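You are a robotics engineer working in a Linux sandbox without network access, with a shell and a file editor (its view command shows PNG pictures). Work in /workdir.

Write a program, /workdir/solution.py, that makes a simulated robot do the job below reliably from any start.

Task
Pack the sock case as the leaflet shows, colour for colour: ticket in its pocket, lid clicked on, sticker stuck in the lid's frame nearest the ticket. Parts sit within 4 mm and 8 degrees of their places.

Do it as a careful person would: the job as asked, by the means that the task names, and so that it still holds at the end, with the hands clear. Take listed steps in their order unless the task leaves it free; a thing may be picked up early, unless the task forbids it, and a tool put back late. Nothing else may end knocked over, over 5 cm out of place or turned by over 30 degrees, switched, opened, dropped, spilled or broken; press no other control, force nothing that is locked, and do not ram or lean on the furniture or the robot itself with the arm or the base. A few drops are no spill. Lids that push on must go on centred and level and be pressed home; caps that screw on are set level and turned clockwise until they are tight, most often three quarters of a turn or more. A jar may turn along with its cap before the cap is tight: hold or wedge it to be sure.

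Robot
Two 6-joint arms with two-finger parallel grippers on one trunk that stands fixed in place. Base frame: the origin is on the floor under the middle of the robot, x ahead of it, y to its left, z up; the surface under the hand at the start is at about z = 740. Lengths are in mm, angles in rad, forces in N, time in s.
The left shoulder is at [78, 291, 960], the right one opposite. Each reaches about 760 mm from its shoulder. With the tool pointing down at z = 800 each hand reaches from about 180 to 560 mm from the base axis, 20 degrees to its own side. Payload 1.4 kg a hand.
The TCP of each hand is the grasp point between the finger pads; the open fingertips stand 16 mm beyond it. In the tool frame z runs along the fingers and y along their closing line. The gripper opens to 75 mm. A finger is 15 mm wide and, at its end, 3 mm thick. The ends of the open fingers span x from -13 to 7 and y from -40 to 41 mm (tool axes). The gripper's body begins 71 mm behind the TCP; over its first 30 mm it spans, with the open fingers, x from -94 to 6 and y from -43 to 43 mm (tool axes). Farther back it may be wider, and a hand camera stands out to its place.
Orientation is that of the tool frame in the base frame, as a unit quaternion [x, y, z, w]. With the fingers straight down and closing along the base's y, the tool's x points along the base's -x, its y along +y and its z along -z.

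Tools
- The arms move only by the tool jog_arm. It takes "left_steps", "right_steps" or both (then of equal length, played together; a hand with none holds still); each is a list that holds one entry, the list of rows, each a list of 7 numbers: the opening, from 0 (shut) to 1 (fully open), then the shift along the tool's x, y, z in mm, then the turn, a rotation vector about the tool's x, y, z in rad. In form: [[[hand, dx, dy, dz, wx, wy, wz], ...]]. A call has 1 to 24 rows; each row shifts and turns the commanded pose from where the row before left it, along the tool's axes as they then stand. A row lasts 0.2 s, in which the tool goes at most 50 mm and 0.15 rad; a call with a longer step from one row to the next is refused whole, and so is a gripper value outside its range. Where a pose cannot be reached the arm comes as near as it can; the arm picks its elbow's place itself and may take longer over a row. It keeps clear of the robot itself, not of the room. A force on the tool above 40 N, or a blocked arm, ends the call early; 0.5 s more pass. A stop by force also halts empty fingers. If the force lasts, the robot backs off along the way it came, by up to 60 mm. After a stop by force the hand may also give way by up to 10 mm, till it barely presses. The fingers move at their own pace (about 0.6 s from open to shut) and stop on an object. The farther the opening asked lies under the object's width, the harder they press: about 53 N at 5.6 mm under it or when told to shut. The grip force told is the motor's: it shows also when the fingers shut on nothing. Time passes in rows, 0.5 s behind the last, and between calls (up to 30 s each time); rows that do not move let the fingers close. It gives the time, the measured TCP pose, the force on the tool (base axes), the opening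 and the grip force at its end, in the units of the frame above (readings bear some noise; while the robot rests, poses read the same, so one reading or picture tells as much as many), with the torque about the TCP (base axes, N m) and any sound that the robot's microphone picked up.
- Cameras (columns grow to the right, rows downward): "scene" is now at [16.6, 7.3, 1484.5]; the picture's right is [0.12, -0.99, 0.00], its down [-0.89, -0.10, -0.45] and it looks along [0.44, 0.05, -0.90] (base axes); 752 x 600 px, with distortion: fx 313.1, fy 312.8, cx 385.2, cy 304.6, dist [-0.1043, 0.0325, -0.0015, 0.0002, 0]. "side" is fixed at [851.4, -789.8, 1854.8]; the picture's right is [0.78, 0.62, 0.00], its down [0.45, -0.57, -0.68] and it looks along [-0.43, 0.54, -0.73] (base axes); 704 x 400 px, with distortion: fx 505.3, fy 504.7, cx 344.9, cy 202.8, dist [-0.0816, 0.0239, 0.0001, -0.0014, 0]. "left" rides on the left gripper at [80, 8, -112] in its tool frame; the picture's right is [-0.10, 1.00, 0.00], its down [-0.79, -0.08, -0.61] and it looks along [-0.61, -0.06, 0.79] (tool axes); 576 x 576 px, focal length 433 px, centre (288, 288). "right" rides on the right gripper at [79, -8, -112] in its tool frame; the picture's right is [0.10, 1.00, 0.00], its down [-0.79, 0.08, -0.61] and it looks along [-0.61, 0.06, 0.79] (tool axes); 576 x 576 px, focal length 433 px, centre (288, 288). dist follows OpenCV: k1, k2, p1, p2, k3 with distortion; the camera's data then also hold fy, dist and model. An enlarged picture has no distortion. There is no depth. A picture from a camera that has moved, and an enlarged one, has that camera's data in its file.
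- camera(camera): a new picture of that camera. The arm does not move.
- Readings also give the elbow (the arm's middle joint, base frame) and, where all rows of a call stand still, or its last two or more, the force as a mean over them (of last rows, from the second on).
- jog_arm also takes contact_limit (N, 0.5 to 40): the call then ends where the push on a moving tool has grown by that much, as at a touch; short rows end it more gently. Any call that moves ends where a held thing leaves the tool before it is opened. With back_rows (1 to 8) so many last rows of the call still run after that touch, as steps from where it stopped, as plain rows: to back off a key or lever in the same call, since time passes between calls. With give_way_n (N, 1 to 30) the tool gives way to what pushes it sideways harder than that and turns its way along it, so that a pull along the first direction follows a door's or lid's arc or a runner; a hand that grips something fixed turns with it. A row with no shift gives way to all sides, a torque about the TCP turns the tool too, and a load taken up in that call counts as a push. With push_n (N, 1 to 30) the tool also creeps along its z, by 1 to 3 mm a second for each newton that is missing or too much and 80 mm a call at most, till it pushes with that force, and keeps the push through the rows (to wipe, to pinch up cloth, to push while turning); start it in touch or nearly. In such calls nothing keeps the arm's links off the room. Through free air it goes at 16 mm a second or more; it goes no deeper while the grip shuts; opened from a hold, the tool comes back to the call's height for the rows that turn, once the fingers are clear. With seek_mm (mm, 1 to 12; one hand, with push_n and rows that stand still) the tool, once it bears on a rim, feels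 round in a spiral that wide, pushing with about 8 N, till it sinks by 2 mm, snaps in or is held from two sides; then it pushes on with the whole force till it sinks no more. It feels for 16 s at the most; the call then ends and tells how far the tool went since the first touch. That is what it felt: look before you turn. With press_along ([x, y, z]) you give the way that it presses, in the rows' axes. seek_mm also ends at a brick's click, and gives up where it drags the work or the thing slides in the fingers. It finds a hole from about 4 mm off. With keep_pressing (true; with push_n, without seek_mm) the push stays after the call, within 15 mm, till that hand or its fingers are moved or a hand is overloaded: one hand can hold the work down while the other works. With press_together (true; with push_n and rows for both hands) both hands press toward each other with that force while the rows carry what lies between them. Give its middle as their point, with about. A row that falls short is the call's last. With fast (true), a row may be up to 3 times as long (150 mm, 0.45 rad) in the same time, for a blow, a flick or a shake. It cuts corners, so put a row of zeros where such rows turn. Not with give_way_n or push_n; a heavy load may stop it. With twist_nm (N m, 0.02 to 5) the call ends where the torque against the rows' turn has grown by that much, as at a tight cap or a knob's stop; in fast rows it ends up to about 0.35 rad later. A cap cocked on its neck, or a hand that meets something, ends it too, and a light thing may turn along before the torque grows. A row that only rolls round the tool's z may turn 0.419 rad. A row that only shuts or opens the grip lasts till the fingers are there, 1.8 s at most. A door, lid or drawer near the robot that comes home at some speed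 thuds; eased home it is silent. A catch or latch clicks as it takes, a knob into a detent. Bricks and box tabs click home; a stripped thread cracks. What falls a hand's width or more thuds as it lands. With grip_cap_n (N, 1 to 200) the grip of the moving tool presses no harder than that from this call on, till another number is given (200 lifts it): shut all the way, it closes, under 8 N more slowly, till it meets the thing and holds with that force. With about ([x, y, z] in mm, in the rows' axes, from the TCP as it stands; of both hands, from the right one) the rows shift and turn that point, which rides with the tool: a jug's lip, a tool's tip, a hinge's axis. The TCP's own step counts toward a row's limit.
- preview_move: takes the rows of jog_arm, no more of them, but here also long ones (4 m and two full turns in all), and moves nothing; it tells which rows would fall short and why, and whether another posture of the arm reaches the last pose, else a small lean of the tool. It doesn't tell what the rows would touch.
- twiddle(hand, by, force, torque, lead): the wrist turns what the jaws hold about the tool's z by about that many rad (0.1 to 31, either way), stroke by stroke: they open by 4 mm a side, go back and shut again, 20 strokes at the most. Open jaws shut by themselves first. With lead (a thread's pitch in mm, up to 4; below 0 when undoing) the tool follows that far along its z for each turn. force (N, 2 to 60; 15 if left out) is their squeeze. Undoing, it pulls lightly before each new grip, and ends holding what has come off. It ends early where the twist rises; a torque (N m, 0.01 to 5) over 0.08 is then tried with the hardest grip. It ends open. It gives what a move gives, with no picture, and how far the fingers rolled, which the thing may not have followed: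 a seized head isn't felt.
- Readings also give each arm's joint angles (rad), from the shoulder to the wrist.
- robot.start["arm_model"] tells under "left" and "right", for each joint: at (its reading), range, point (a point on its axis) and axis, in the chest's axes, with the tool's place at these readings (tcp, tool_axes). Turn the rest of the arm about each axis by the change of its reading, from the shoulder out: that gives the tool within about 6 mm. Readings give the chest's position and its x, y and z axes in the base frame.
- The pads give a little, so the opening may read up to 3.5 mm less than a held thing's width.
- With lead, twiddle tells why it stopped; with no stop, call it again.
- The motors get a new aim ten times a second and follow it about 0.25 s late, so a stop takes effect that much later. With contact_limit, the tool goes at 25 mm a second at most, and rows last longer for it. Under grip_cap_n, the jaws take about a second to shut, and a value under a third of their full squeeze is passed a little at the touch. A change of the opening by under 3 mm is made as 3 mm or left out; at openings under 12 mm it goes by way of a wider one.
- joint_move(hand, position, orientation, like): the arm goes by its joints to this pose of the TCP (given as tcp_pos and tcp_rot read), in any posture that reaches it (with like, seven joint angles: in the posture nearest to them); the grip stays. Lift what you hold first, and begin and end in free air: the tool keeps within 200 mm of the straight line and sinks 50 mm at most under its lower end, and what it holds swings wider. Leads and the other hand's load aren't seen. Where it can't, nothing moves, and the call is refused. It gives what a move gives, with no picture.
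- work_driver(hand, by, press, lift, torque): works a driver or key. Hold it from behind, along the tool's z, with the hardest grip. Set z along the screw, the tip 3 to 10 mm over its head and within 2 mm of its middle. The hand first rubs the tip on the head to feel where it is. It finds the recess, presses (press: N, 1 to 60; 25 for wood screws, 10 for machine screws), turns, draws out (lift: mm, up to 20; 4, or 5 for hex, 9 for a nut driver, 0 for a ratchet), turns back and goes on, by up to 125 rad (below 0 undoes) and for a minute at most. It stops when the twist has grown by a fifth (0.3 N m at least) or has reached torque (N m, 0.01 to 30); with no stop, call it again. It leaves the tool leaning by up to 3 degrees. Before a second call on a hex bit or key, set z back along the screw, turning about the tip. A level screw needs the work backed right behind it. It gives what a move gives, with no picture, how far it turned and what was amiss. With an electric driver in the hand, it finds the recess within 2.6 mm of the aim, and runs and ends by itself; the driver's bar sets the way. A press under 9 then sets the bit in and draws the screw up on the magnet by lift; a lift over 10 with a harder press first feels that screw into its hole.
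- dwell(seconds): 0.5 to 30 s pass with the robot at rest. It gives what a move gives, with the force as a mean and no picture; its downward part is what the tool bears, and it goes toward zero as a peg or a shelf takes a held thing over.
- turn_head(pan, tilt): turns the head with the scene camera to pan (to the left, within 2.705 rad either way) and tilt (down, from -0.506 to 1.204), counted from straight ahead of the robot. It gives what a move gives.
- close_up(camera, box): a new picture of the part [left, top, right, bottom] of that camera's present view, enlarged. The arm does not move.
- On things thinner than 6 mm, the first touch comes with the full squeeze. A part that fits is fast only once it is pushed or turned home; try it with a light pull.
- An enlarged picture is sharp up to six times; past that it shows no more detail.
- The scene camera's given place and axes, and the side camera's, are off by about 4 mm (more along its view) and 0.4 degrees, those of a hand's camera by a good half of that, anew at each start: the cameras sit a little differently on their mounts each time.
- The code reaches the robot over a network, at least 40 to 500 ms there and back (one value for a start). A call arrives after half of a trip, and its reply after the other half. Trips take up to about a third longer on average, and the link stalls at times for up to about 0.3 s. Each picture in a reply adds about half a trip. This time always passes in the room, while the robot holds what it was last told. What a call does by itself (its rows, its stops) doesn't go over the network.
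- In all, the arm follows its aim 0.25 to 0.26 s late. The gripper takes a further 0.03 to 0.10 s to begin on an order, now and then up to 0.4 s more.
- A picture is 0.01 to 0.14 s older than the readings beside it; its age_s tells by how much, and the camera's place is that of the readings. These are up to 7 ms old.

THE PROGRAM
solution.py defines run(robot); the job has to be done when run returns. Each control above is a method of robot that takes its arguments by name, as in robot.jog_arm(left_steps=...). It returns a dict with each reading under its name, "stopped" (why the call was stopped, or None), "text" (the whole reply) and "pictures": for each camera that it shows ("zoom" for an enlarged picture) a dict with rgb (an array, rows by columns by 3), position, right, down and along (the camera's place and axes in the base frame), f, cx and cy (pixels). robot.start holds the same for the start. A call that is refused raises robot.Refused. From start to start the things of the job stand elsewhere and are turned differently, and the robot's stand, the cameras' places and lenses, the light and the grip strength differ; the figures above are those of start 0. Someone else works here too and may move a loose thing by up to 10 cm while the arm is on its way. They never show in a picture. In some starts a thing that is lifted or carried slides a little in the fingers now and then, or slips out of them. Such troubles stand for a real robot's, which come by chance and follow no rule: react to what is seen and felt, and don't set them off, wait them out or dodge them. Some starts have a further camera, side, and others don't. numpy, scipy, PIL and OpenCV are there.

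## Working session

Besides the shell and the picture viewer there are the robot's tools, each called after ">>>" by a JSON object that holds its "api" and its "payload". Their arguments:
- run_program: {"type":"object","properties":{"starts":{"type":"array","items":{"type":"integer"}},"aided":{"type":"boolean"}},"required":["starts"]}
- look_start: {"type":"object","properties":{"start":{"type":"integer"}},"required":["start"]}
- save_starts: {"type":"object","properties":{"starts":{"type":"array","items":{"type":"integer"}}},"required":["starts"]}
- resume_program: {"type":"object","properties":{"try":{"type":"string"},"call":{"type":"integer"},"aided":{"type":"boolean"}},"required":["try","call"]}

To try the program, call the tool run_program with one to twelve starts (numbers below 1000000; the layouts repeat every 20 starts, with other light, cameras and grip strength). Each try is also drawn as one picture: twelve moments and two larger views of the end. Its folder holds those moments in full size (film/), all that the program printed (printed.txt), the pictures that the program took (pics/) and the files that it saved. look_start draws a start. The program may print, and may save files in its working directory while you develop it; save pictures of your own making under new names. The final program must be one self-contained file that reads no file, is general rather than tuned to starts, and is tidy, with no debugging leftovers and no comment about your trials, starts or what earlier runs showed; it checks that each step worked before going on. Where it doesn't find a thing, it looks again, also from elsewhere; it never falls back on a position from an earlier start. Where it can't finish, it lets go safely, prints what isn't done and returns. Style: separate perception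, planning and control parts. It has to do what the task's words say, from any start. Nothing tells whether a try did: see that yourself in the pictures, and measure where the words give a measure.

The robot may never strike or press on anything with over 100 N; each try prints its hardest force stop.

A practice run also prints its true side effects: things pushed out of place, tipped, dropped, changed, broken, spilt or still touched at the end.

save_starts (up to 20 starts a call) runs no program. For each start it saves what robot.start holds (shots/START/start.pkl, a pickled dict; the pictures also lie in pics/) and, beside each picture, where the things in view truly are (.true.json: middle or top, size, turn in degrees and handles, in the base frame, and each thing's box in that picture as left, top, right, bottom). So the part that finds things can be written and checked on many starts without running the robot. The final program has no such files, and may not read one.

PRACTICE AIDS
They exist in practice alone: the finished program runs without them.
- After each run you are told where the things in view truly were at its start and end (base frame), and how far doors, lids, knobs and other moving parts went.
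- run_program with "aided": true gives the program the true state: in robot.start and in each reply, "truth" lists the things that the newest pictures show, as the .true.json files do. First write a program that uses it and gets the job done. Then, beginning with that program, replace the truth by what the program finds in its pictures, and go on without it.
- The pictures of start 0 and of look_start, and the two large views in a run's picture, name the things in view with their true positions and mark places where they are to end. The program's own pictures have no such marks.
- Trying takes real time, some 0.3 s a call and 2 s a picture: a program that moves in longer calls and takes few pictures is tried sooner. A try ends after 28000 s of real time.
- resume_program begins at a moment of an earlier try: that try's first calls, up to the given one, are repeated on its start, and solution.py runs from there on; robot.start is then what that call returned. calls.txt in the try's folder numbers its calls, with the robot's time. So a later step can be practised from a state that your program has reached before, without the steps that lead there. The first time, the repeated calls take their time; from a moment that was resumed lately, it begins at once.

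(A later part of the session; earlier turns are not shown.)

>>> {"api": "run_program", "payload": {"starts": [118,81,33,65,62,71,75,64], "aided": true}}

```text
start 118: the program ran to its end; ended at 392 s after 199 calls; force stops 0; side effects: none; picture: runs/041_start118/film.png
truly, at the start (base frame, mm): long divider middle [446.0, -210.0, 774.0], turned -90.0 degrees; long divider middle [421.0, -210.0, 774.0], turned -90.0 degrees; short divider middle [396.0, -210.0, 774.0], turned -90.0 degrees; short divider middle [371.0, -210.0, 774.0], turned -90.0 degrees; short divider middle [346.0, -210.0, 774.0], turned -90.0 degrees; pink ticket middle [321.0, -210.0, 786.0], turned -90.0 degrees; teal rolled face cloth middle [417.0, 370.0, 782.0], turned -120.0 degrees; white rolled face cloth middle [632.0, 427.0, 782.0], turned -122.0 degrees; white rolled face cloth middle [727.0, 522.0, 764.0], turned 83.0 degrees; teal rolled face cloth middle [348.0, 234.0, 782.0], turned 3.0 degrees; red sock roll middle [515.0, 346.0, 782.0], turned 98.0 degrees; yellow sock roll middle [576.0, 528.0, 782.0], turned 168.0 degrees; red sock roll middle [496.0, 463.0, 782.0], turned -69.0 degrees; yellow sock roll middle [349.0, 451.0, 782.0], turned -84.0 degrees; black sock roll middle [610.0, 264.0, 782.0], turned -74.0 degrees; black sock roll middle [430.0, 262.0, 782.0], turned -23.0 degrees
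truly, at the end (base frame, mm): long divider middle [446.0, -210.0, 774.0], turned -90.0 degrees; long divider middle [421.0, -210.0, 774.0], turned -90.0 degrees; short divider middle [396.0, -210.0, 774.0], turned -90.0 degrees; short divider middle [371.0, -210.0, 774.0], turned -90.0 degrees; short divider middle [346.0, -210.0, 774.0], turned -90.0 degrees; pink ticket middle [421.0, 74.0, 786.0], turned -97.0 degrees; teal rolled face cloth middle [417.0, 370.0, 782.0], turned -120.0 degrees; white rolled face cloth middle [632.0, 427.0, 782.0], turned -122.0 degrees; white rolled face cloth middle [727.0, 522.0, 764.0], turned 83.0 degrees; teal rolled face cloth middle [348.0, 234.0, 782.0], turned 3.0 degrees; red sock roll middle [515.0, 346.0, 782.0], turned 98.0 degrees; yellow sock roll middle [576.0, 528.0, 782.0], turned 168.0 degrees; red sock roll middle [496.0, 463.0, 782.0], turned -69.0 degrees; yellow sock roll middle [349.0, 451.0, 782.0], turned -84.0 degrees; black sock roll middle [610.0, 264.0, 782.0], turned -74.0 degrees; black sock roll middle [430.0, 262.0, 782.0], turned -23.0 degrees
                                                                                                                                                                                                                                                                                                                                                                                                                                                                                                                                                                                                                                                                                                                                                                                                                                                                                                                                                                                                                                                                                                                                                                                                                                                                                                               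                                                                                                                                                                                                                                                                                                                                                                                                                                                                                                                                                                                                                                                                                                                                                                                                                                                                                                                                                                                                                                                                                                                                                                      the lid clicked on: the right arm was stopped: stopped in row 8 (right hand): the held thing left the tool; th

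start 81: the program ran to its end; ended at 450 s after 224 calls; force stops 0; side effects: none; picture: runs/041_start81/film.png
truly, at the start (base frame, mm): long divider middle [446.0, -210.0, 774.0], turned -90.0 degrees; long divider middle [421.0, -210.0, 774.0], turned -90.0 degrees; short divider middle [396.0, -210.0, 774.0], turned -90.0 degrees; short divider middle [371.0, -210.0, 774.0], turned -90.0 degrees; short divider middle [346.0, -210.0, 774.0], turned -90.0 degrees; pink ticket middle [321.0, -210.0, 786.0], turned -90.0 degrees; teal rolled face cloth middle [402.0, 335.0, 782.0], turned -88.0 degrees; white rolled face cloth middle [623.0, 337.0, 782.0], turned -26.0 degrees; white rolled face cloth middle [610.0, 510.0, 782.0], turned 4.0 degrees; teal rolled face cloth middle [371.0, 425.0, 782.0], turned -115.0 degrees; red sock roll middle [341.0, 313.0, 782.0], turned -3.0 degrees; yellow sock roll middle [575.0, 430.0, 782.0], turned -89.0 degrees; red sock roll middle [493.0, 519.0, 782.0], turned -7.0 degrees; yellow sock roll middle [505.0, 369.0, 782.0], turned 73.0 degrees; black sock roll middle [610.0, 264.0, 782.0], turned -74.0 degrees; black sock roll middle [397.0, 236.0, 782.0], turned -100.0 degrees
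truly, at the end (base frame, mm): long divider middle [446.0, -210.0, 774.0], turned -90.0 degrees; long divider middle [421.0, -210.0, 774.0], turned -90.0 degrees; short divider middle [396.0, -210.0, 774.0], turned -90.0 degrees; short divider middle [371.0, -210.0, 774.0], turned -90.0 degrees; short divider middle [346.0, -210.0, 774.0], turned -90.0 degrees; pink ticket middle [424.0, 76.0, 786.0], turned -97.0 degrees; teal rolled face cloth middle [402.0, 335.0, 782.0], turned -88.0 degrees; white rolled face cloth middle [623.0, 337.0, 782.0], turned -26.0 degrees; white rolled face cloth middle [610.0, 510.0, 782.0], turned 4.0 degrees; teal rolled face cloth middle [371.0, 425.0, 782.0], turned -115.0 degrees; red sock roll middle [341.0, 313.0, 782.0], turned -3.0 degrees; yellow sock roll middle [575.0, 430.0, 782.0], turned -89.0 degrees; red sock roll middle [493.0, 519.0, 782.0], turned -7.0 degrees; yellow sock roll middle [505.0, 369.0, 782.0], turned 73.0 degrees; black sock roll middle [610.0, 264.0, 782.0], turned -74.0 degrees; black sock roll middle [397.0, 236.0, 782.0], turned -100.0 degrees
                                                                                                                                                                                                                                                                                                                                                                                                                                                                                                                                                                                                                                                                                                                                                                                                                                                                                                                                                                                                                                                                                                                                                                                                                                                                                                                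                                                                                                                                                                                                                                                                                                                                                                                                                                                                                                                                                                                                                                                                                                                                                                                                                                                                                                                                                                                                                                                                                                                                                                                                                                                       the lid clicked on: injected

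start 33: the program ran to its end; ended at 400 s after 213 calls; force stops 0; side effects: none; picture: runs/041_start33/film.png
truly, at the start (base frame, mm): long divider middle [446.0, -210.0, 774.0], turned -90.0 degrees; long divider middle [421.0, -210.0, 774.0], turned -90.0 degrees; short divider middle [396.0, -210.0, 774.0], turned -90.0 degrees; short divider middle [371.0, -210.0, 774.0], turned -90.0 degrees; short divider middle [346.0, -210.0, 774.0], turned -90.0 degrees; pink ticket middle [321.0, -210.0, 786.0], turned -90.0 degrees; teal rolled face cloth middle [523.0, 259.0, 782.0], turned 162.0 degrees; white rolled face cloth middle [527.0, 427.0, 782.0], turned -124.0 degrees; white rolled face cloth middle [521.0, 500.0, 782.0], turned 96.0 degrees; teal rolled face cloth middle [342.0, 436.0, 782.0], turned -94.0 degrees; red sock roll middle [433.0, 526.0, 782.0], turned -124.0 degrees; yellow sock roll middle [624.0, 430.0, 782.0], turned -42.0 degrees; red sock roll middle [340.0, 321.0, 782.0], turned 88.0 degrees; yellow sock roll middle [446.0, 283.0, 782.0], turned -81.0 degrees; black sock roll middle [610.0, 264.0, 782.0], turned -74.0 degrees; black sock roll middle [359.0, 185.0, 782.0], turned 120.0 degrees
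truly, at the end (base frame, mm): long divider middle [446.0, -209.0, 774.0], turned -89.0 degrees; long divider middle [421.0, -209.0, 774.0], turned -89.0 degrees; short divider middle [396.0, -210.0, 774.0], turned -89.0 degrees; short divider middle [371.0, -210.0, 774.0], turned -89.0 degrees; short divider middle [346.0, -210.0, 774.0], turned -89.0 degrees; pink ticket middle [426.0, 76.0, 786.0], turned -96.0 degrees; teal rolled face cloth middle [523.0, 259.0, 782.0], turned 162.0 degrees; white rolled face cloth middle [527.0, 427.0, 782.0], turned -124.0 degrees; white rolled face cloth middle [521.0, 500.0, 782.0], turned 96.0 degrees; teal rolled face cloth middle [342.0, 436.0, 782.0], turned -94.0 degrees; red sock roll middle [433.0, 526.0, 782.0], turned -124.0 degrees; yellow sock roll middle [624.0, 430.0, 782.0], turned -42.0 degrees; red sock roll middle [340.0, 321.0, 782.0], turned 88.0 degrees; yellow sock roll middle [446.0, 283.0, 782.0], turned -81.0 degrees; black sock roll middle [610.0, 264.0, 782.0], turned -74.0 degrees; black sock roll middle [359.0, 185.0, 782.0], turned 120.0 degrees
                                                                                                                                                                                                                                                                                                                                                                                                                                                                                                                                                                                                                                                                                                                                                                                                                                                                                                                                                                                                                                                                                                                                                                                                                                                                                                             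                                                                                                                                                                                                                                                                                                                                                                                                                                                                                                                                                                                                                                                                                                                                                                                                                                                                                                                                                                                                                                                                                                                                                                                                                                                the lid clicked on: dropped on purpose

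start 65: the program ran to its end; ended at 538 s after 272 calls; force stops 0; side effects: none; picture: runs/041_start65/film.png
truly, at the start (base frame, mm): long divider middle [346.0, -310.0, 774.0], turned -90.0 degrees; long divider middle [321.0, -310.0, 774.0], turned -90.0 degrees; short divider middle [296.0, -310.0, 774.0], turned -90.0 degrees; short divider middle [271.0, -310.0, 774.0], turned -90.0 degrees; short divider middle [246.0, -310.0, 774.0], turned -90.0 degrees; pink ticket middle [221.0, -310.0, 786.0], turned -90.0 degrees; teal rolled face cloth middle [237.0, 185.0, 782.0], turned -81.0 degrees; white rolled face cloth middle [554.0, 203.0, 782.0], turned 9.0 degrees; white rolled face cloth middle [437.0, 420.0, 782.0], turned -8.0 degrees; teal rolled face cloth middle [320.0, 328.0, 782.0], turned 51.0 degrees; red sock roll middle [417.0, 324.0, 782.0], turned 2.0 degrees; yellow sock roll middle [510.0, 328.0, 782.0], turned 145.0 degrees; red sock roll middle [241.0, 278.0, 782.0], turned -73.0 degrees; yellow sock roll middle [534.0, 416.0, 782.0], turned -119.0 degrees; black sock roll middle [371.0, 242.0, 782.0], turned -22.0 degrees; black sock roll middle [273.0, 104.0, 782.0], turned -23.0 degrees
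truly, at the end (base frame, mm): long divider middle [347.0, -310.0, 774.0], turned -90.0 degrees; long divider middle [322.0, -310.0, 774.0], turned -90.0 degrees; short divider middle [297.0, -310.0, 774.0], turned -90.0 degrees; short divider middle [272.0, -310.0, 774.0], turned -90.0 degrees; short divider middle [247.0, -310.0, 774.0], turned -90.0 degrees; pink ticket middle [347.0, -11.0, 786.0], turned -90.0 degrees; teal rolled face cloth middle [237.0, 185.0, 782.0], turned -81.0 degrees; white rolled face cloth middle [554.0, 203.0, 782.0], turned 9.0 degrees; white rolled face cloth middle [437.0, 420.0, 782.0], turned -8.0 degrees; teal rolled face cloth middle [320.0, 328.0, 782.0], turned 51.0 degrees; red sock roll middle [417.0, 324.0, 782.0], turned 2.0 degrees; yellow sock roll middle [510.0, 328.0, 782.0], turned 145.0 degrees; red sock roll middle [241.0, 278.0, 782.0], turned -73.0 degrees; yellow sock roll middle [534.0, 416.0, 782.0], turned -119.0 degrees; black sock roll middle [371.0, 242.0, 782.0], turned -22.0 degrees; black sock roll middle [273.0, 104.0, 782.0], turned -23.0 degrees

start 62: the program ran to its end; ended at 356 s after 171 calls; force stops 0; side effects: none; picture: runs/041_start62/film.png
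truly, at the start (base frame, mm): long divider middle [346.0, -410.0, 774.0], turned -90.0 degrees; long divider middle [321.0, -410.0, 774.0], turned -90.0 degrees; short divider middle [296.0, -410.0, 774.0], turned -90.0 degrees; short divider middle [271.0, -410.0, 774.0], turned -90.0 degrees; short divider middle [246.0, -410.0, 774.0], turned -90.0 degrees; pink ticket middle [221.0, -410.0, 786.0], turned -90.0 degrees; teal rolled face cloth middle [242.0, 66.0, 782.0], turned -14.0 degrees; white rolled face cloth middle [550.0, 169.0, 782.0], turned 164.0 degrees; white rolled face cloth middle [538.0, 313.0, 782.0], turned -82.0 degrees; teal rolled face cloth middle [258.0, 192.0, 782.0], turned 178.0 degrees; red sock roll middle [271.0, -3.0, 782.0], turned 92.0 degrees; yellow sock roll middle [492.0, 238.0, 782.0], turned -78.0 degrees; red sock roll middle [443.0, 317.0, 782.0], turned -113.0 degrees; yellow sock roll middle [415.0, 228.0, 782.0], turned -121.0 degrees; black sock roll middle [510.0, 64.0, 782.0], turned -74.0 degrees; black sock roll middle [338.0, 132.0, 782.0], turned 162.0 degrees
truly, at the end (base frame, mm): long divider middle [346.0, -410.0, 774.0], turned -90.0 degrees; long divider middle [321.0, -410.0, 774.0], turned -90.0 degrees; short divider middle [296.0, -410.0, 774.0], turned -90.0 degrees; short divider middle [271.0, -410.0, 774.0], turned -90.0 degrees; short divider middle [247.0, -410.0, 774.0], turned -90.0 degrees; pink ticket middle [352.0, -108.0, 786.0], turned -90.0 degrees; teal rolled face cloth middle [242.0, 66.0, 782.0], turned -14.0 degrees; white rolled face cloth middle [550.0, 169.0, 782.0], turned 164.0 degrees; white rolled face cloth middle [538.0, 313.0, 782.0], turned -82.0 degrees;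 teal rolled face cloth middle [258.0, 192.0, 782.0], turned 178.0 degrees; red sock roll middle [271.0, -3.0, 782.0], turned 92.0 degrees; yellow sock roll middle [492.0, 238.0, 782.0], turned -78.0 degrees; red sock roll middle [443.0, 317.0, 782.0], turned -113.0 degrees; yellow sock roll middle [415.0, 228.0, 782.0], turned -121.0 degrees; black sock roll middle [510.0, 64.0, 782.0], turned -74.0 degrees; black sock roll middle [338.0, 132.0, 782.0], turned 162.0 degrees
                                                                                                                                                                                                                                                                                                                                                                                                                                                                                                                                                                                                                                                                                                                                                                                                                                                                                                                                                                                                                                                                                                                                                                                                                                                                                                                                                                                                                                                                                                                                                                                                                                                                                                                                                                                                                                                                                                                                                                                                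                                                                                                                                                                                                                                                                                                                                                                                                                                                                                                                                                                       the lid clicked on: injected

start 71: the program ran to its end; ended at 456 s after 214 calls; force stops 0; side effects: none; picture: runs/041_start71/film.png
truly, at the start (base frame, mm): long divider middle [296.0, -210.0, 774.0], turned -90.0 degrees; long divider middle [271.0, -210.0, 774.0], turned -90.0 degrees; short divider middle [246.0, -210.0, 774.0], turned -90.0 degrees; short divider middle [221.0, -210.0, 774.0], turned -90.0 degrees; short divider middle [196.0, -210.0, 774.0], turned -90.0 degrees; pink ticket middle [171.0, -210.0, 786.0], turned -90.0 degrees; teal rolled face cloth middle [193.0, 313.0, 782.0], turned 155.0 degrees; white rolled face cloth middle [253.0, 195.0, 782.0], turned -2.0 degrees; white rolled face cloth middle [469.0, 528.0, 782.0], turned 94.0 degrees; teal rolled face cloth middle [270.0, 428.0, 782.0], turned 51.0 degrees; red sock roll middle [365.0, 346.0, 782.0], turned 98.0 degrees; yellow sock roll middle [460.0, 428.0, 782.0], turned 145.0 degrees; red sock roll middle [365.0, 510.0, 782.0], turned -168.0 degrees; yellow sock roll middle [365.0, 428.0, 782.0], turned -121.0 degrees; black sock roll middle [512.0, 262.0, 782.0], turned -163.0 degrees; black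 sock roll middle [352.0, 262.0, 782.0], turned -33.0 degrees
truly, at the end (base frame, mm): long divider middle [328.0, -206.0, 774.0], turned -90.0 degrees; long divider middle [303.0, -211.0, 774.0], turned -90.0 degrees; short divider middle [278.0, -206.0, 774.0], turned -90.0 degrees; short divider middle [253.0, -207.0, 774.0], turned -90.0 degrees; short divider middle [228.0, -207.0, 774.0], turned -90.0 degrees; pink ticket middle [300.0, 92.0, 786.0], turned -90.0 degrees; teal rolled face cloth middle [193.0, 313.0, 782.0], turned 155.0 degrees; white rolled face cloth middle [253.0, 195.0, 782.0], turned -2.0 degrees; white rolled face cloth middle [469.0, 528.0, 782.0], turned 94.0 degrees; teal rolled face cloth middle [270.0, 428.0, 782.0], turned 51.0 degrees; red sock roll middle [365.0, 346.0, 782.0], turned 98.0 degrees; yellow sock roll middle [460.0, 428.0, 782.0], turned 145.0 degrees; red sock roll middle [365.0, 510.0, 782.0], turned -168.0 degrees; yellow sock roll middle [365.0, 428.0, 782.0], turned -121.0 degrees; black sock roll middle [512.0, 262.0, 782.0], turned -163.0 degrees; black sock roll middle [352.0, 262.0, 782.0], turned -33.0 degrees
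                                                                                                                                                                                                                                                                                                                                                                                                                                                                                                                                                                                                                                                                                                                                                                                                                                                                                                                                                                                                                                                                                                                                                                                                                                                                                                                                                                                                                                                                                                                                                                                                                                                                                                                                                                                                                                                                                                                                                                                                                                                                                                                                                                                                                                                                                                                                                                                                                                                                                                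                                                                       the lid clicked on: injected

start 75: the program ran to its end; ended at 396 s after 162 calls; force stops 0; side effects: none; picture: runs/041_start75/film.png
truly, at the start (base frame, mm): long divider middle [296.0, -410.0, 774.0], turned -90.0 degrees; long divider middle [271.0, -410.0, 774.0], turned -90.0 degrees; short divider middle [246.0, -410.0, 774.0], turned -90.0 degrees; short divider middle [221.0, -410.0, 774.0], turned -90.0 degrees; short divider middle [196.0, -410.0, 774.0], turned -90.0 degrees; pink ticket middle [171.0, -410.0, 786.0], turned -90.0 degrees; teal rolled face cloth middle [296.0, 139.0, 782.0], turned -91.0 degrees; white rolled face cloth middle [369.0, 56.0, 782.0], turned -176.0 degrees; white rolled face cloth middle [460.0, 282.0, 782.0], turned 73.0 degrees; teal rolled face cloth middle [211.0, 220.0, 782.0], turned 64.0 degrees; red sock roll middle [472.0, 70.0, 782.0], turned -6.0 degrees; yellow sock roll middle [288.0, 235.0, 782.0], turned 78.0 degrees; red sock roll middle [365.0, 310.0, 782.0], turned -168.0 degrees; yellow sock roll middle [261.0, 318.0, 782.0], turned 40.0 degrees; black sock roll middle [453.0, 199.0, 782.0], turned 109.0 degrees; black sock roll middle [220.0, -19.0, 782.0], turned 102.0 degrees
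truly, at the end (base frame, mm): long divider middle [333.0, -412.0, 774.0], turned -91.0 degrees; long divider middle [308.0, -410.0, 774.0], turned -91.0 degrees; short divider middle [283.0, -411.0, 774.0], turned -91.0 degrees; short divider middle [258.0, -411.0, 774.0], turned -91.0 degrees; short divider middle [233.0, -411.0, 774.0], turned -91.0 degrees; pink ticket middle [303.0, -111.0, 786.0], turned -90.0 degrees; teal rolled face cloth middle [296.0, 139.0, 782.0], turned -91.0 degrees; white rolled face cloth middle [369.0, 56.0, 782.0], turned -176.0 degrees; white rolled face cloth middle [460.0, 282.0, 782.0], turned 73.0 degrees; teal rolled face cloth middle [211.0, 220.0, 782.0], turned 64.0 degrees; red sock roll middle [472.0, 70.0, 782.0], turned -6.0 degrees; yellow sock roll middle [288.0, 235.0, 782.0], turned 78.0 degrees; red sock roll middle [365.0, 310.0, 782.0], turned -168.0 degrees; yellow sock roll middle [261.0, 318.0, 782.0], turned 40.0 degrees; black sock roll middle [453.0, 199.0, 782.0], turned 109.0 degrees; black sock roll middle [220.0, -19.0, 782.0], turned 102.0 degrees

start 64: the program ran to its end; ended at 587 s after 285 calls; force stops 0; side effects: none; picture: runs/041_start64/film.png
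truly, at the start (base frame, mm): long divider middle [346.0, -260.0, 774.0], turned -90.0 degrees; long divider middle [321.0, -260.0, 774.0], turned -90.0 degrees; short divider middle [296.0, -260.0, 774.0], turned -90.0 degrees; short divider middle [271.0, -260.0, 774.0], turned -90.0 degrees; short divider middle [246.0, -260.0, 774.0], turned -90.0 degrees; pink ticket middle [221.0, -260.0, 786.0], turned -90.0 degrees; teal rolled face cloth middle [341.0, 275.0, 782.0], turned -176.0 degrees; white rolled face cloth middle [463.0, 470.0, 782.0], turned 145.0 degrees; white rolled face cloth middle [535.0, 458.0, 782.0], turned -4.0 degrees; teal rolled face cloth middle [284.0, 364.0, 782.0], turned -159.0 degrees; red sock roll middle [415.0, 296.0, 782.0], turned 98.0 degrees; yellow sock roll middle [256.0, 278.0, 782.0], turned -78.0 degrees; red sock roll middle [362.0, 462.0, 782.0], turned 52.0 degrees; yellow sock roll middle [429.0, 368.0, 782.0], turned -179.0 degrees; black sock roll middle [510.0, 214.0, 782.0], turned -74.0 degrees; black sock roll middle [284.0, 163.0, 782.0], turned 60.0 degrees
truly, at the end (base frame, mm): long divider middle [346.0, -260.0, 774.0], turned -90.0 degrees; long divider middle [321.0, -260.0, 774.0], turned -90.0 degrees; short divider middle [296.0, -260.0, 774.0], turned -90.0 degrees; short divider middle [271.0, -260.0, 774.0], turned -90.0 degrees; short divider middle [246.0, -260.0, 774.0], turned -90.0 degrees; pink ticket middle [348.0, 40.0, 786.0], turned -92.0 degrees; teal rolled face cloth middle [341.0, 275.0, 782.0], turned -176.0 degrees; white rolled face cloth middle [463.0, 470.0, 782.0], turned 145.0 degrees; white rolled face cloth middle [535.0, 458.0, 782.0], turned -4.0 degrees;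 teal rolled face cloth middle [284.0, 364.0, 782.0], turned -159.0 degrees; red sock roll middle [415.0, 296.0, 782.0], turned 98.0 degrees; yellow sock roll middle [256.0, 278.0, 782.0], turned -78.0 degrees; red sock roll middle [362.0, 462.0, 782.0], turned 52.0 degrees; yellow sock roll middle [429.0, 368.0, 782.0], turned -179.0 degrees; black sock roll middle [510.0, 214.0, 782.0], turned -74.0 degrees; black sock roll middle [284.0, 163.0, 782.0], turned 60.0 degrees
```

```bash
cd /workdir; for d in runs/041_*; do echo "## $(basename $d) $(head -1 $d/printed.txt) $(tail -3 $d/printed.txt | grep -E 'packed|Not')"; awk '/^== 19/{f=1} f' $d/printed.txt | grep -E 'aside|seated|^Working|lean|head|lid at|snap|^  lid|plan lid' | sed -E 's/ +/ /g; s/(lid at \[[^]]*\]).*/\1/; s/seated ([0-9.]+) .*\] ([0-9.]+) .*/seated \2/; s/Working on the lid clicked on//; s/\[ /[/g' | cut -c1-70 | tr '\n' ';'; echo; done
```

```text
## 041_start118 MODE 3 The case is packed.
 aside 6.0; aside 0.7; TC seated belief [419.8 76.2 787.7] truth-belief [6.2 -1.2 -1.7] tilt; seated 2.3; lid [68.5 -276.6 0. 0. 0. 6.9]; plan lid right 0.67 pitch 45; lean 0.0;: the right arm was stopped: stopped in row 8 (right hand): the held t; lid [69.4 -279.8 0. 0. 0. 7.3]; plan lid right 0.58 pitch 45; lean 0.0; head 0.66 [-0.4 -2.8 -0.7 -0.2 -0. -0.1]; lid at [-4.7 -4.4 21.9 2.8 -3.5 -0.1]; lid at [4.3 6.7 11.8 3.5 -3. -0.5]; lid at [10.1 14.9 11.7 3.2 -1.9 0.5]; lid at [10.4 16.7 10.1 3.4 -2.1 0.9]; lid at [6.9 15.9 11.2 3.1 -1.7 0.6]; head 0.65 [-0.5 -2.5 -0.2 -0.4 -0.3 -0.1]; lid at [-5.2 -5.1 16.2 2.7 -3.6 0. ]; lid at [-1.2 1.6 9.3 3. -3.1 0.2]; lid at [3.4 7. 3.8 1.4 -1. 0.4]; ! heard: snap; snap True [-7.1 -2.3 -4. ]; lid [1.6 0.2 40.2 0. 0. -0. ];
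## 041_start33 MODE 2 The case is packed.
 aside -2.5; aside -0.5; TC seated belief [433.5 79.4 787.9] truth-belief [-5.5 -4.4 -1.9] til; seated 3.6; lid [62.9 -280.1 0. 0. 0. 6.2]; plan lid right 0.69 pitch 45; lean 0.0;: dropped on purpose; lid [0.4 -115.3 50.5 1. 0.1 -0.5]; plan lid right 0.68 pitch 31; lean 0.0; seated 2.3; seated 2.3; plan lid right 0.76 pitch 45; lean 0.0; head 0.67 [-0.7 -1.2 0.5 -0.3 0. -0.1]; lid at [-5. -5.8 13. 2.4 -3.6 -0.1]; lid at [2.8 2. 9.1 2.4 -2.6 -0.6]; lid at [3.2 2.9 4.1 0.4 -0.4 -0. ]; ! heard: snap; snap True [-10.3 -5.2 -2.2]; lid [1.8 0.2 40.2 0. 0. -0.1];
## 041_start62 MODE 0 The case is packed.
 aside -5.6; aside 7.7; aside 2.6; aside 0.5; TC seated belief [354.6 -109.5 789.5] truth-belief [-2.6 1.5 -3.5] ti; seated 2.4; lid [7.7 -310.8 0. 0. 0. 0. ]; plan lid right 0.98 pitch 5; lean 0.0; head 0.62 [-0.5 0. -0.1 -0. -0.6 -0. ];: injected; lid [12.6 -310.7 0. 0. 0. -0. ]; seated 2.5; seated 2.4; plan lid right 1.0 pitch 5; lean 0.0; head 0.62 [-0.6 -0.1 0. 0. -0.5 -0. ]; lid at [-5.3 -4. 14.8 2.7 -3.7 -0.1]; lid at [-3.3 0.4 8.7 1.7 -2.5 -0.6]; lid at [-1. 0. 2.5 -0.2 0.7 -0.2]; ! heard: snap; snap True [-4.6 -2.5 -2.5]; lid [1.4 -0.3 40.2 0. 0. -0.2];
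## 041_start64 MODE 3 The case is packed.
 aside -1.2; TC seated belief [351.9 40.1 789.5] truth-belief [-0.9 -0.1 -3.5] til; seated 6.8; seated 6.8; aside -0.6; TC seated belief [347.8 33.2 783.5] truth-belief [-0.8 6.8 3.5] tilt ; seated 1.0; lid [10.1 -309.9 0. 0. 0. -0. ]; plan lid right 0.98 pitch 25; lean 0.0; head 0.59 [-0.4 -0.8 0.5 -0.1 -0.3 -0.1]; lid at [-1. -2.8 23.5 2.9 -4.6 0. ]; lid at [-1.4 4. 12.7 3.2 -2.6 0.1]; lid at [-3. 7.5 8.9 1.5 0.9 0.1]; lid at [1.6 11. 10.4 2.3 -0.1 0. ]; lid at [4.2 15.1 9. 2.9 -0.7 0.6]; head 0.58 [-0.3 -0.2 0.4 -0.3 -0.3 -0.2]; lid at [-8. -5.9 11.1 2.7 -3.1 0.1]; lid at [0.9 2.1 10.7 3.1 -3.3 -0.3]; lid at [3.3 4.2 10.7 1.1 -0.8 -0.2]; lid at [6. 7.5 7.2 1.5 -1.1 -0. ]; lid at [6.6 6.1 5.2 1.3 -1.2 -0.9]; snap False [-1.1 -0.4 -2. ]; lid [-0.5 -1.1 46.5 1. -1.9 0.2]; lid [-0.5 -1.2 46.5 1. -1.9 0.2]; plan lid right 0.94 pitch 21; lean 0.0; seated 7.0; aside -2.9; aside -0.3; TC seated belief [349.2 34.4 783.5] truth-belief [-1.2 5.6 2.5] tilt ; seated 1.6; plan lid right 1.0 pitch 25; lean 0.0; head 0.6 [0. -0.8 -0.2 -0.1 -0.3 -0. ]; lid at [-6. -4.9 13.8 2.5 -3.3 0.1]; lid at [0.3 1. 11.4 2.1 -3. -0.4]; lid at [2.7 1.7 3.8 0.2 -0. -0.1]; ! heard: snap; snap True [-0.8 -0.6 -1. ]; lid [1.4 -0.1 40.2 0. 0. 0.1];
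## 041_start65 MODE 3 The case is packed.
 aside 4.6; aside 5.8; aside 1.0; TC seated belief [355.4 -8.5 788.4] truth-belief [-3.4 -1.5 -2.4] til; seated 3.0; lid [7.2 -310.6 0. 0. 0. 0. ]; plan lid right 1.0 pitch 15; lean 0.0; head 0.64 [-0.1 -0.4 0.6 -0.2 -0.1 -0.1]; lid at [-4.7 -4.1 21.9 2.8 -3.7 0.1]; lid at [-2.6 -1.9 12.7 2.1 -2.6 -0.1]; lid at [1.2 4.1 8.4 0.9 -0.2 -0.1]; lid at [5.3 9.8 10.1 1.9 -1.5 -0.5]; lid at [7.9 12.5 10.2 2.3 -1.7 0. ]; head 0.64 [-0.3 -0.7 0.8 -0.1 -0.4 0.2]; lid at [-5. -4.8 17.1 3. -4. -0.1]; lid at [0.1 0.4 9. 2.9 -3.2 -0.3]; lid at [4.9 4. 7.9 1.2 -1. 0.2]; lid at [4.4 5.4 4.3 0.8 -0.8 -0.1]; snap False [-5.3 -3.2 -0.2]; lid [-0. -1.1 47.1 1.6 -1.1 -0.1]; lid [-0.1 -1.1 47.1 1.6 -1.1 -0.1]; plan lid right 0.93 pitch 12; lean 0.0; seated 7.0; aside 0.8; TC seated belief [353.3 -7.8 784. ] truth-belief [-2.3 -4.2 3. ] tilt; seated 2.5; plan lid right 1.0 pitch 15; lean 0.0; head 0.66 [-0.7 -1.3 0.9 -0.1 -0.2 -0. ]; lid at [-5. -4.6 14.3 2.8 -3.6 0. ]; lid at [-0.9 -0.6 8.9 1.9 -2.7 -0.2]; lid at [-0.8 0.4 2.5 -0.3 0.4 -0.2]; ! heard: snap; snap True [-3.4 -2.5 -1.7]; lid [1.5 -1.9 40.2 0. 0. -0.2];
## 041_start71 MODE 0 The case is packed.
 aside -6.5; aside -1.0; TC seated belief [302.5 96.8 788.9] truth-belief [-0.5 -5.8 -2.9] til; seated 2.9; lid [37.2 -308.8 0. 0. 0. 0.1]; plan lid right 1.0 pitch 25; lean 0.0; head 0.64 [-0.1 -0.3 0.5 -0.2 -0. 0.1];: injected; lid [39.4 -308.9 0. 0. 0. 0.2]; seated 3.0; seated 2.9; plan lid right 1.0 pitch 25; lean 0.0; head 0.59 [-0.1 -0.8 0.9 -0.4 0. 0. ]; lid at [-6.5 -6. 12.7 2.8 -3.8 -0. ]; lid at [1.5 1.4 10.9 2.3 -3.1 -0. ]; lid at [3. 2. 3.1 0.1 0. -0.2]; ! heard: snap; snap True [-8.4 -8. -5.4]; lid [1.5 0.2 40.2 0. 0. 0.1];
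## 041_start75 MODE 1 The case is packed.
 aside 0.4; TC seated belief [297. -115.7 790.4] truth-belief [5. 4.7 -4.4] tilt ; seated 3.1; lid [37.9 -308. 0. 0. 0. 0. ]; plan lid right 0.92 pitch 19; lean 18.0; head 0.68 [-2.1 0.4 -3.2 0.1 -0.2 0. ]; lid at [-6.1 -5.3 14.2 2.7 -3.6 0.2]; lid at [-5.6 -4.1 13.3 1.5 -1.6 0.2]; lid at [-6.6 -5.5 13.5 -1.3 1.3 -0. ]; lid at [-6.5 -5.5 13.9 -1.2 1. 0. ]; lid at [-0.4 1. 5. -0.4 0.1 0.5]; ! heard: snap; snap True [-1. 0.2 -0.2]; lid [1.4 -0.3 40.2 0. 0. 0.3];
## 041_start81 MODE 0 The case is packed.
 aside -1.8; aside 6.5; aside 6.7; aside 0.9; TC seated belief [427.1 71.9 788.5] truth-belief [-0.1 3.1 -2.5] tilt; seated 2.7; lid [66. -278.7 0. 0. 0. 6.6]; plan lid right 0.51 pitch 45; lean 0.0; head 0.68 [-0.6 -2.5 -0.7 -0.4 -0.5 -0.1];: injected; lid [69. -283.6 0. 0. 0. 5.9]; seated 2.7; seated 2.7; plan lid right 0.45 pitch 45; lean 0.0; head 0.68 [-0.6 -2.5 -0.6 -0.4 -0.4 -0. ]; lid at [-5.6 -4.3 15.7 2.9 -3.7 -0.1]; lid at [0.1 1.5 9.6 1.9 -2.9 -0.4]; lid at [1.4 1.2 3.1 0.1 0.4 -0.1]; ! heard: snap; snap True [-0.8 -1. -0.4]; lid [1.6 0.3 40.2 0. 0. 0.1];
```

```bash
cd /workdir; for s in 118 65 81 64; do echo "## $s"; awk '/^== 19/{f=1} /^== 20/{f=0} f' runs/041_start$s/printed.txt | grep -E '  at \[|aside|^  seated|sight case|settle' | sed -E 's/ +/ /g; s/\[ /[/g' | cut -c1-90; done | head -90
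```

```text
## 118
 settle 0 [-0.7 1.6 -0. 0.1 -0. 0.5]
 settle 0 [-0.3 0.3 0.5 0. 0.3 0.1]
 sight case 0.85 67 [-2. 1.6 0.3 -0.1 0.4 0.2]
 settle 0 [-0.1 -1.2 -0.3 -0.3 -0.1 -0.4]
 sight case 0.89 66 [0.1 -0.1 0.1 -0.1 0.2 0.1]
 settle 2 [0.3 -0.9 1.1 -0. -0.6 -0.1]
 at [1.7 6. 23.2] [13.1 -0.2 -0.4] [-6.2 -3.3 3.6]
 at [4.4 5.1 23.7] [1.8 -0.9 -0.2] [-1.3 -2.4 6.3]
 sight case 0.76 50 [-0.9 -0.2 0.3 -0. 0.3 0.2]
 aside 6.0
 settle 4 [-1.1 -2. -1.6 0.1 -0. -0.2]
 sight case 0.92 67 [0.5 1.9 1.5 0.2 0. 0.1]
 settle 1 [0.3 0.5 -0.2 0.6 -0.4 -0.2]
 at [-0.6 9.5 21.5] [13.8 -0.4 -0.1] [-4.1 -2. 0.5]
 at [-0.7 -2.1 14. ] [0.1 0.2 -0.5] [-1.3 -2.3 2.1]
 sight case 0.83 39 [-0.3 0.2 0.7 0. 0.2 -0. ]
 aside 0.7
 at [-0.2 -0.4 0. ] [0.2 0. -0.3] [2.9 1.8 6.2]
 seated 0.82 [0.5 -0.1 2.2 0.1 0.1 -0. ] 2.3 [35, 24]
## 65
 settle 0 [-0.2 1.1 -0.9 0.4 0.1 0.2]
 settle 3 [-0.7 0.6 0.1 0.2 0.1 0.2]
 sight case 0.87 54 [-0.1 1.5 0.8 0.1 0.2 -0.1]
 settle 0 [0.3 -0.5 0.2 -0.1 0. -0.3]
 sight case 0.85 46 [0.6 0.8 0.6 0.1 0.1 -0.2]
 settle 6 [0.2 1.1 -0. -0.1 -0.2 0.1]
 at [2.8 8.5 24.7] [13.7 -0.4 -0.1] [-5.2 -2.6 3. ]
 at [2.7 7.7 24.8] [1.8 -0.9 0.1] [-0.5 -0.2 9.2]
 sight case 0.87 45 [-0.1 1.2 0.2 -0.1 0.3 -0. ]
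 aside 4.6
 settle 4 [2.4 1.1 2. 0.5 -0.8 0.1]
 sight case 0.77 47 [0.7 3.1 1.9 0.3 -0.1 0.1]
 settle 0 [0.5 0.8 1. 0.5 -0.7 0.3]
 at [2.9 11.9 25.8] [14.3 -1.1 -0.1] [-5.7 -3.7 0.1]
 at [3.5 3.2 24.6] [1.1 -1.4 -0.2] [-1.3 -1.9 4.7]
 sight case 0.83 44 [-0.4 2. 0.7 0. 0.3 0.1]
 aside 5.8
 settle 4 [-0.9 -0.2 -1.8 0.2 0.2 -0. ]
 sight case 0.79 44 [0.7 1.4 0.9 0.1 0.1 -0. ]
 settle 4 [0.5 1.3 0.6 0.2 -0.3 0.3]
 at [-0. 7.7 18.1] [13.1 -0.2 -0.2] [-6.5 -4. 0.3]
 at [-0.8 -0.8 12.1] [0.1 0.2 -0.1] [0.5 0. 1.7]
 sight case 0.74 26 [0.3 1.7 0.9 0.1 -0. -0.2]
 aside 1.0
 at [-0.5 0.5 1.4] [0.1 -0.1 -0. ] [0.8 -0.1 8.3]
 seated 0.92 [0.4 0. 2.9 0.1 0.1 0.1] 3.0 [50, 26]
## 81
 settle 1 [-0.9 1. -2.3 -0.1 0.3 0.2]
 settle 3 [-0.1 -0.4 0.8 -0.2 -0.3 0.3]
 sight case 0.85 68 [-1.4 0.6 -0.3 -0.2 0.5 0.1]
 settle 0 [-0.5 1.3 0.5 0.1 0.1 -0.4]
 sight case 0.86 63 [-0.4 0.7 -0.1 -0.1 0.3 0.2]
 settle 8 [-1.5 -0.8 -2.3 0. -0.2 0.1]
 at [4.5 7.9 23.3] [13.7 -1.1 0.2] [-3.9 -1.9 1.6]
 at [3.1 2. 25.3] [1. -1.2 -0.2] [-2.1 -2.8 4.7]
 sight case 0.87 53 [-1.2 1.8 -0.3 -0.1 0.4 0.1]
 aside -1.8
 settle 4 [0.2 1.7 0.6 -0.1 0.1 -0. ]
 sight case 0.85 66 [1.3 1.3 1.2 0.2 0.2 0.1]
 settle 1 [0.2 -0.2 -0.4 -0.6 0.9 0.1]
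 at [4.3 10.4 24.8] [14. -0.7 0.1] [-4.3 -3.1 0.7]
 at [4.1 1.9 24.3] [1. -1.2 -0.1] [-1.8 -3.6 4.6]
 sight case 0.75 54 [-0.7 1.8 0. -0.1 0.4 0.1]
 aside 6.5
 settle 3 [0.4 -0. -0.7 0. -0.2 -0.1]
 sight case 0.85 63 [1.6 0.2 0.1 -0.1 0.2 0. ]
 settle 1 [-0.4 -0.4 -1.1 -0.2 -0.2 -0.1]
 at [3.3 9.3 24.5] [13.8 -1. -0.1] [-5.3 -3.5 0.2]
 at [3.9 2.2 25.4] [0.9 -0.9 -0.3] [1.7 1.3 7.2]
 sight case 0.77 55 [-0.6 1.8 -0. -0.1 0.4 0.1]
 aside 6.7
 settle 2 [0.5 0.9 -0.3 0.5 -0.1 -0.1]
 sight case 0.86 63 [2.2 0.6 0.9 0.1 0.1 -0.1]
 settle 8 [-2.7 -3.5 -3.2 -0.1 0.5 0. ]
 at [-2.3 7.9 21.4] [13.6 -0. 0. ] [-5.5 -3.1 0.2]
 at [-2.1 -1.4 14.4] [0.5 0. 0. ] [0.1 -0.7 1.8]
 sight case 0.94 46 [-0.2 0.9 0.8 0.1 0.2 0.1]
 aside 0.9
 at [-1.9 -0.8 1.3] [0.3 0.1 -0.1] [-3.3 -2.6 4.3]
 seated 0.84 [0.6 -0.6 2. 0.6 0.1 0.1] 2.7 [36, 26]
## 64
 settle 0 [1. 1. -0.3 0.2 0. 0.5]
 settle 0 [0. -0.4 -0. 0. -0.2 0.4]
 sight case 0.86 51 [-0.5 0.5 -0.1 -0. 0.2 -0. ]
 settle 1 [-0.1 0.2 -1.2 -0. 0.1 -0.1]
 sight case 0.89 51 [-0.9 0.9 -0.1 -0. 0.2 -0. ]
 settle 8 [0.6 0.9 0.1 -0.4 0.1 0. ]
 at [3. 9. 17.8] [13.5 -0.4 0.1] [-3. -2. 0.4]
 at [0.6 0.4 7.7] [0.1 0. 0. ] [-3.1 -4.6 1.4]
```

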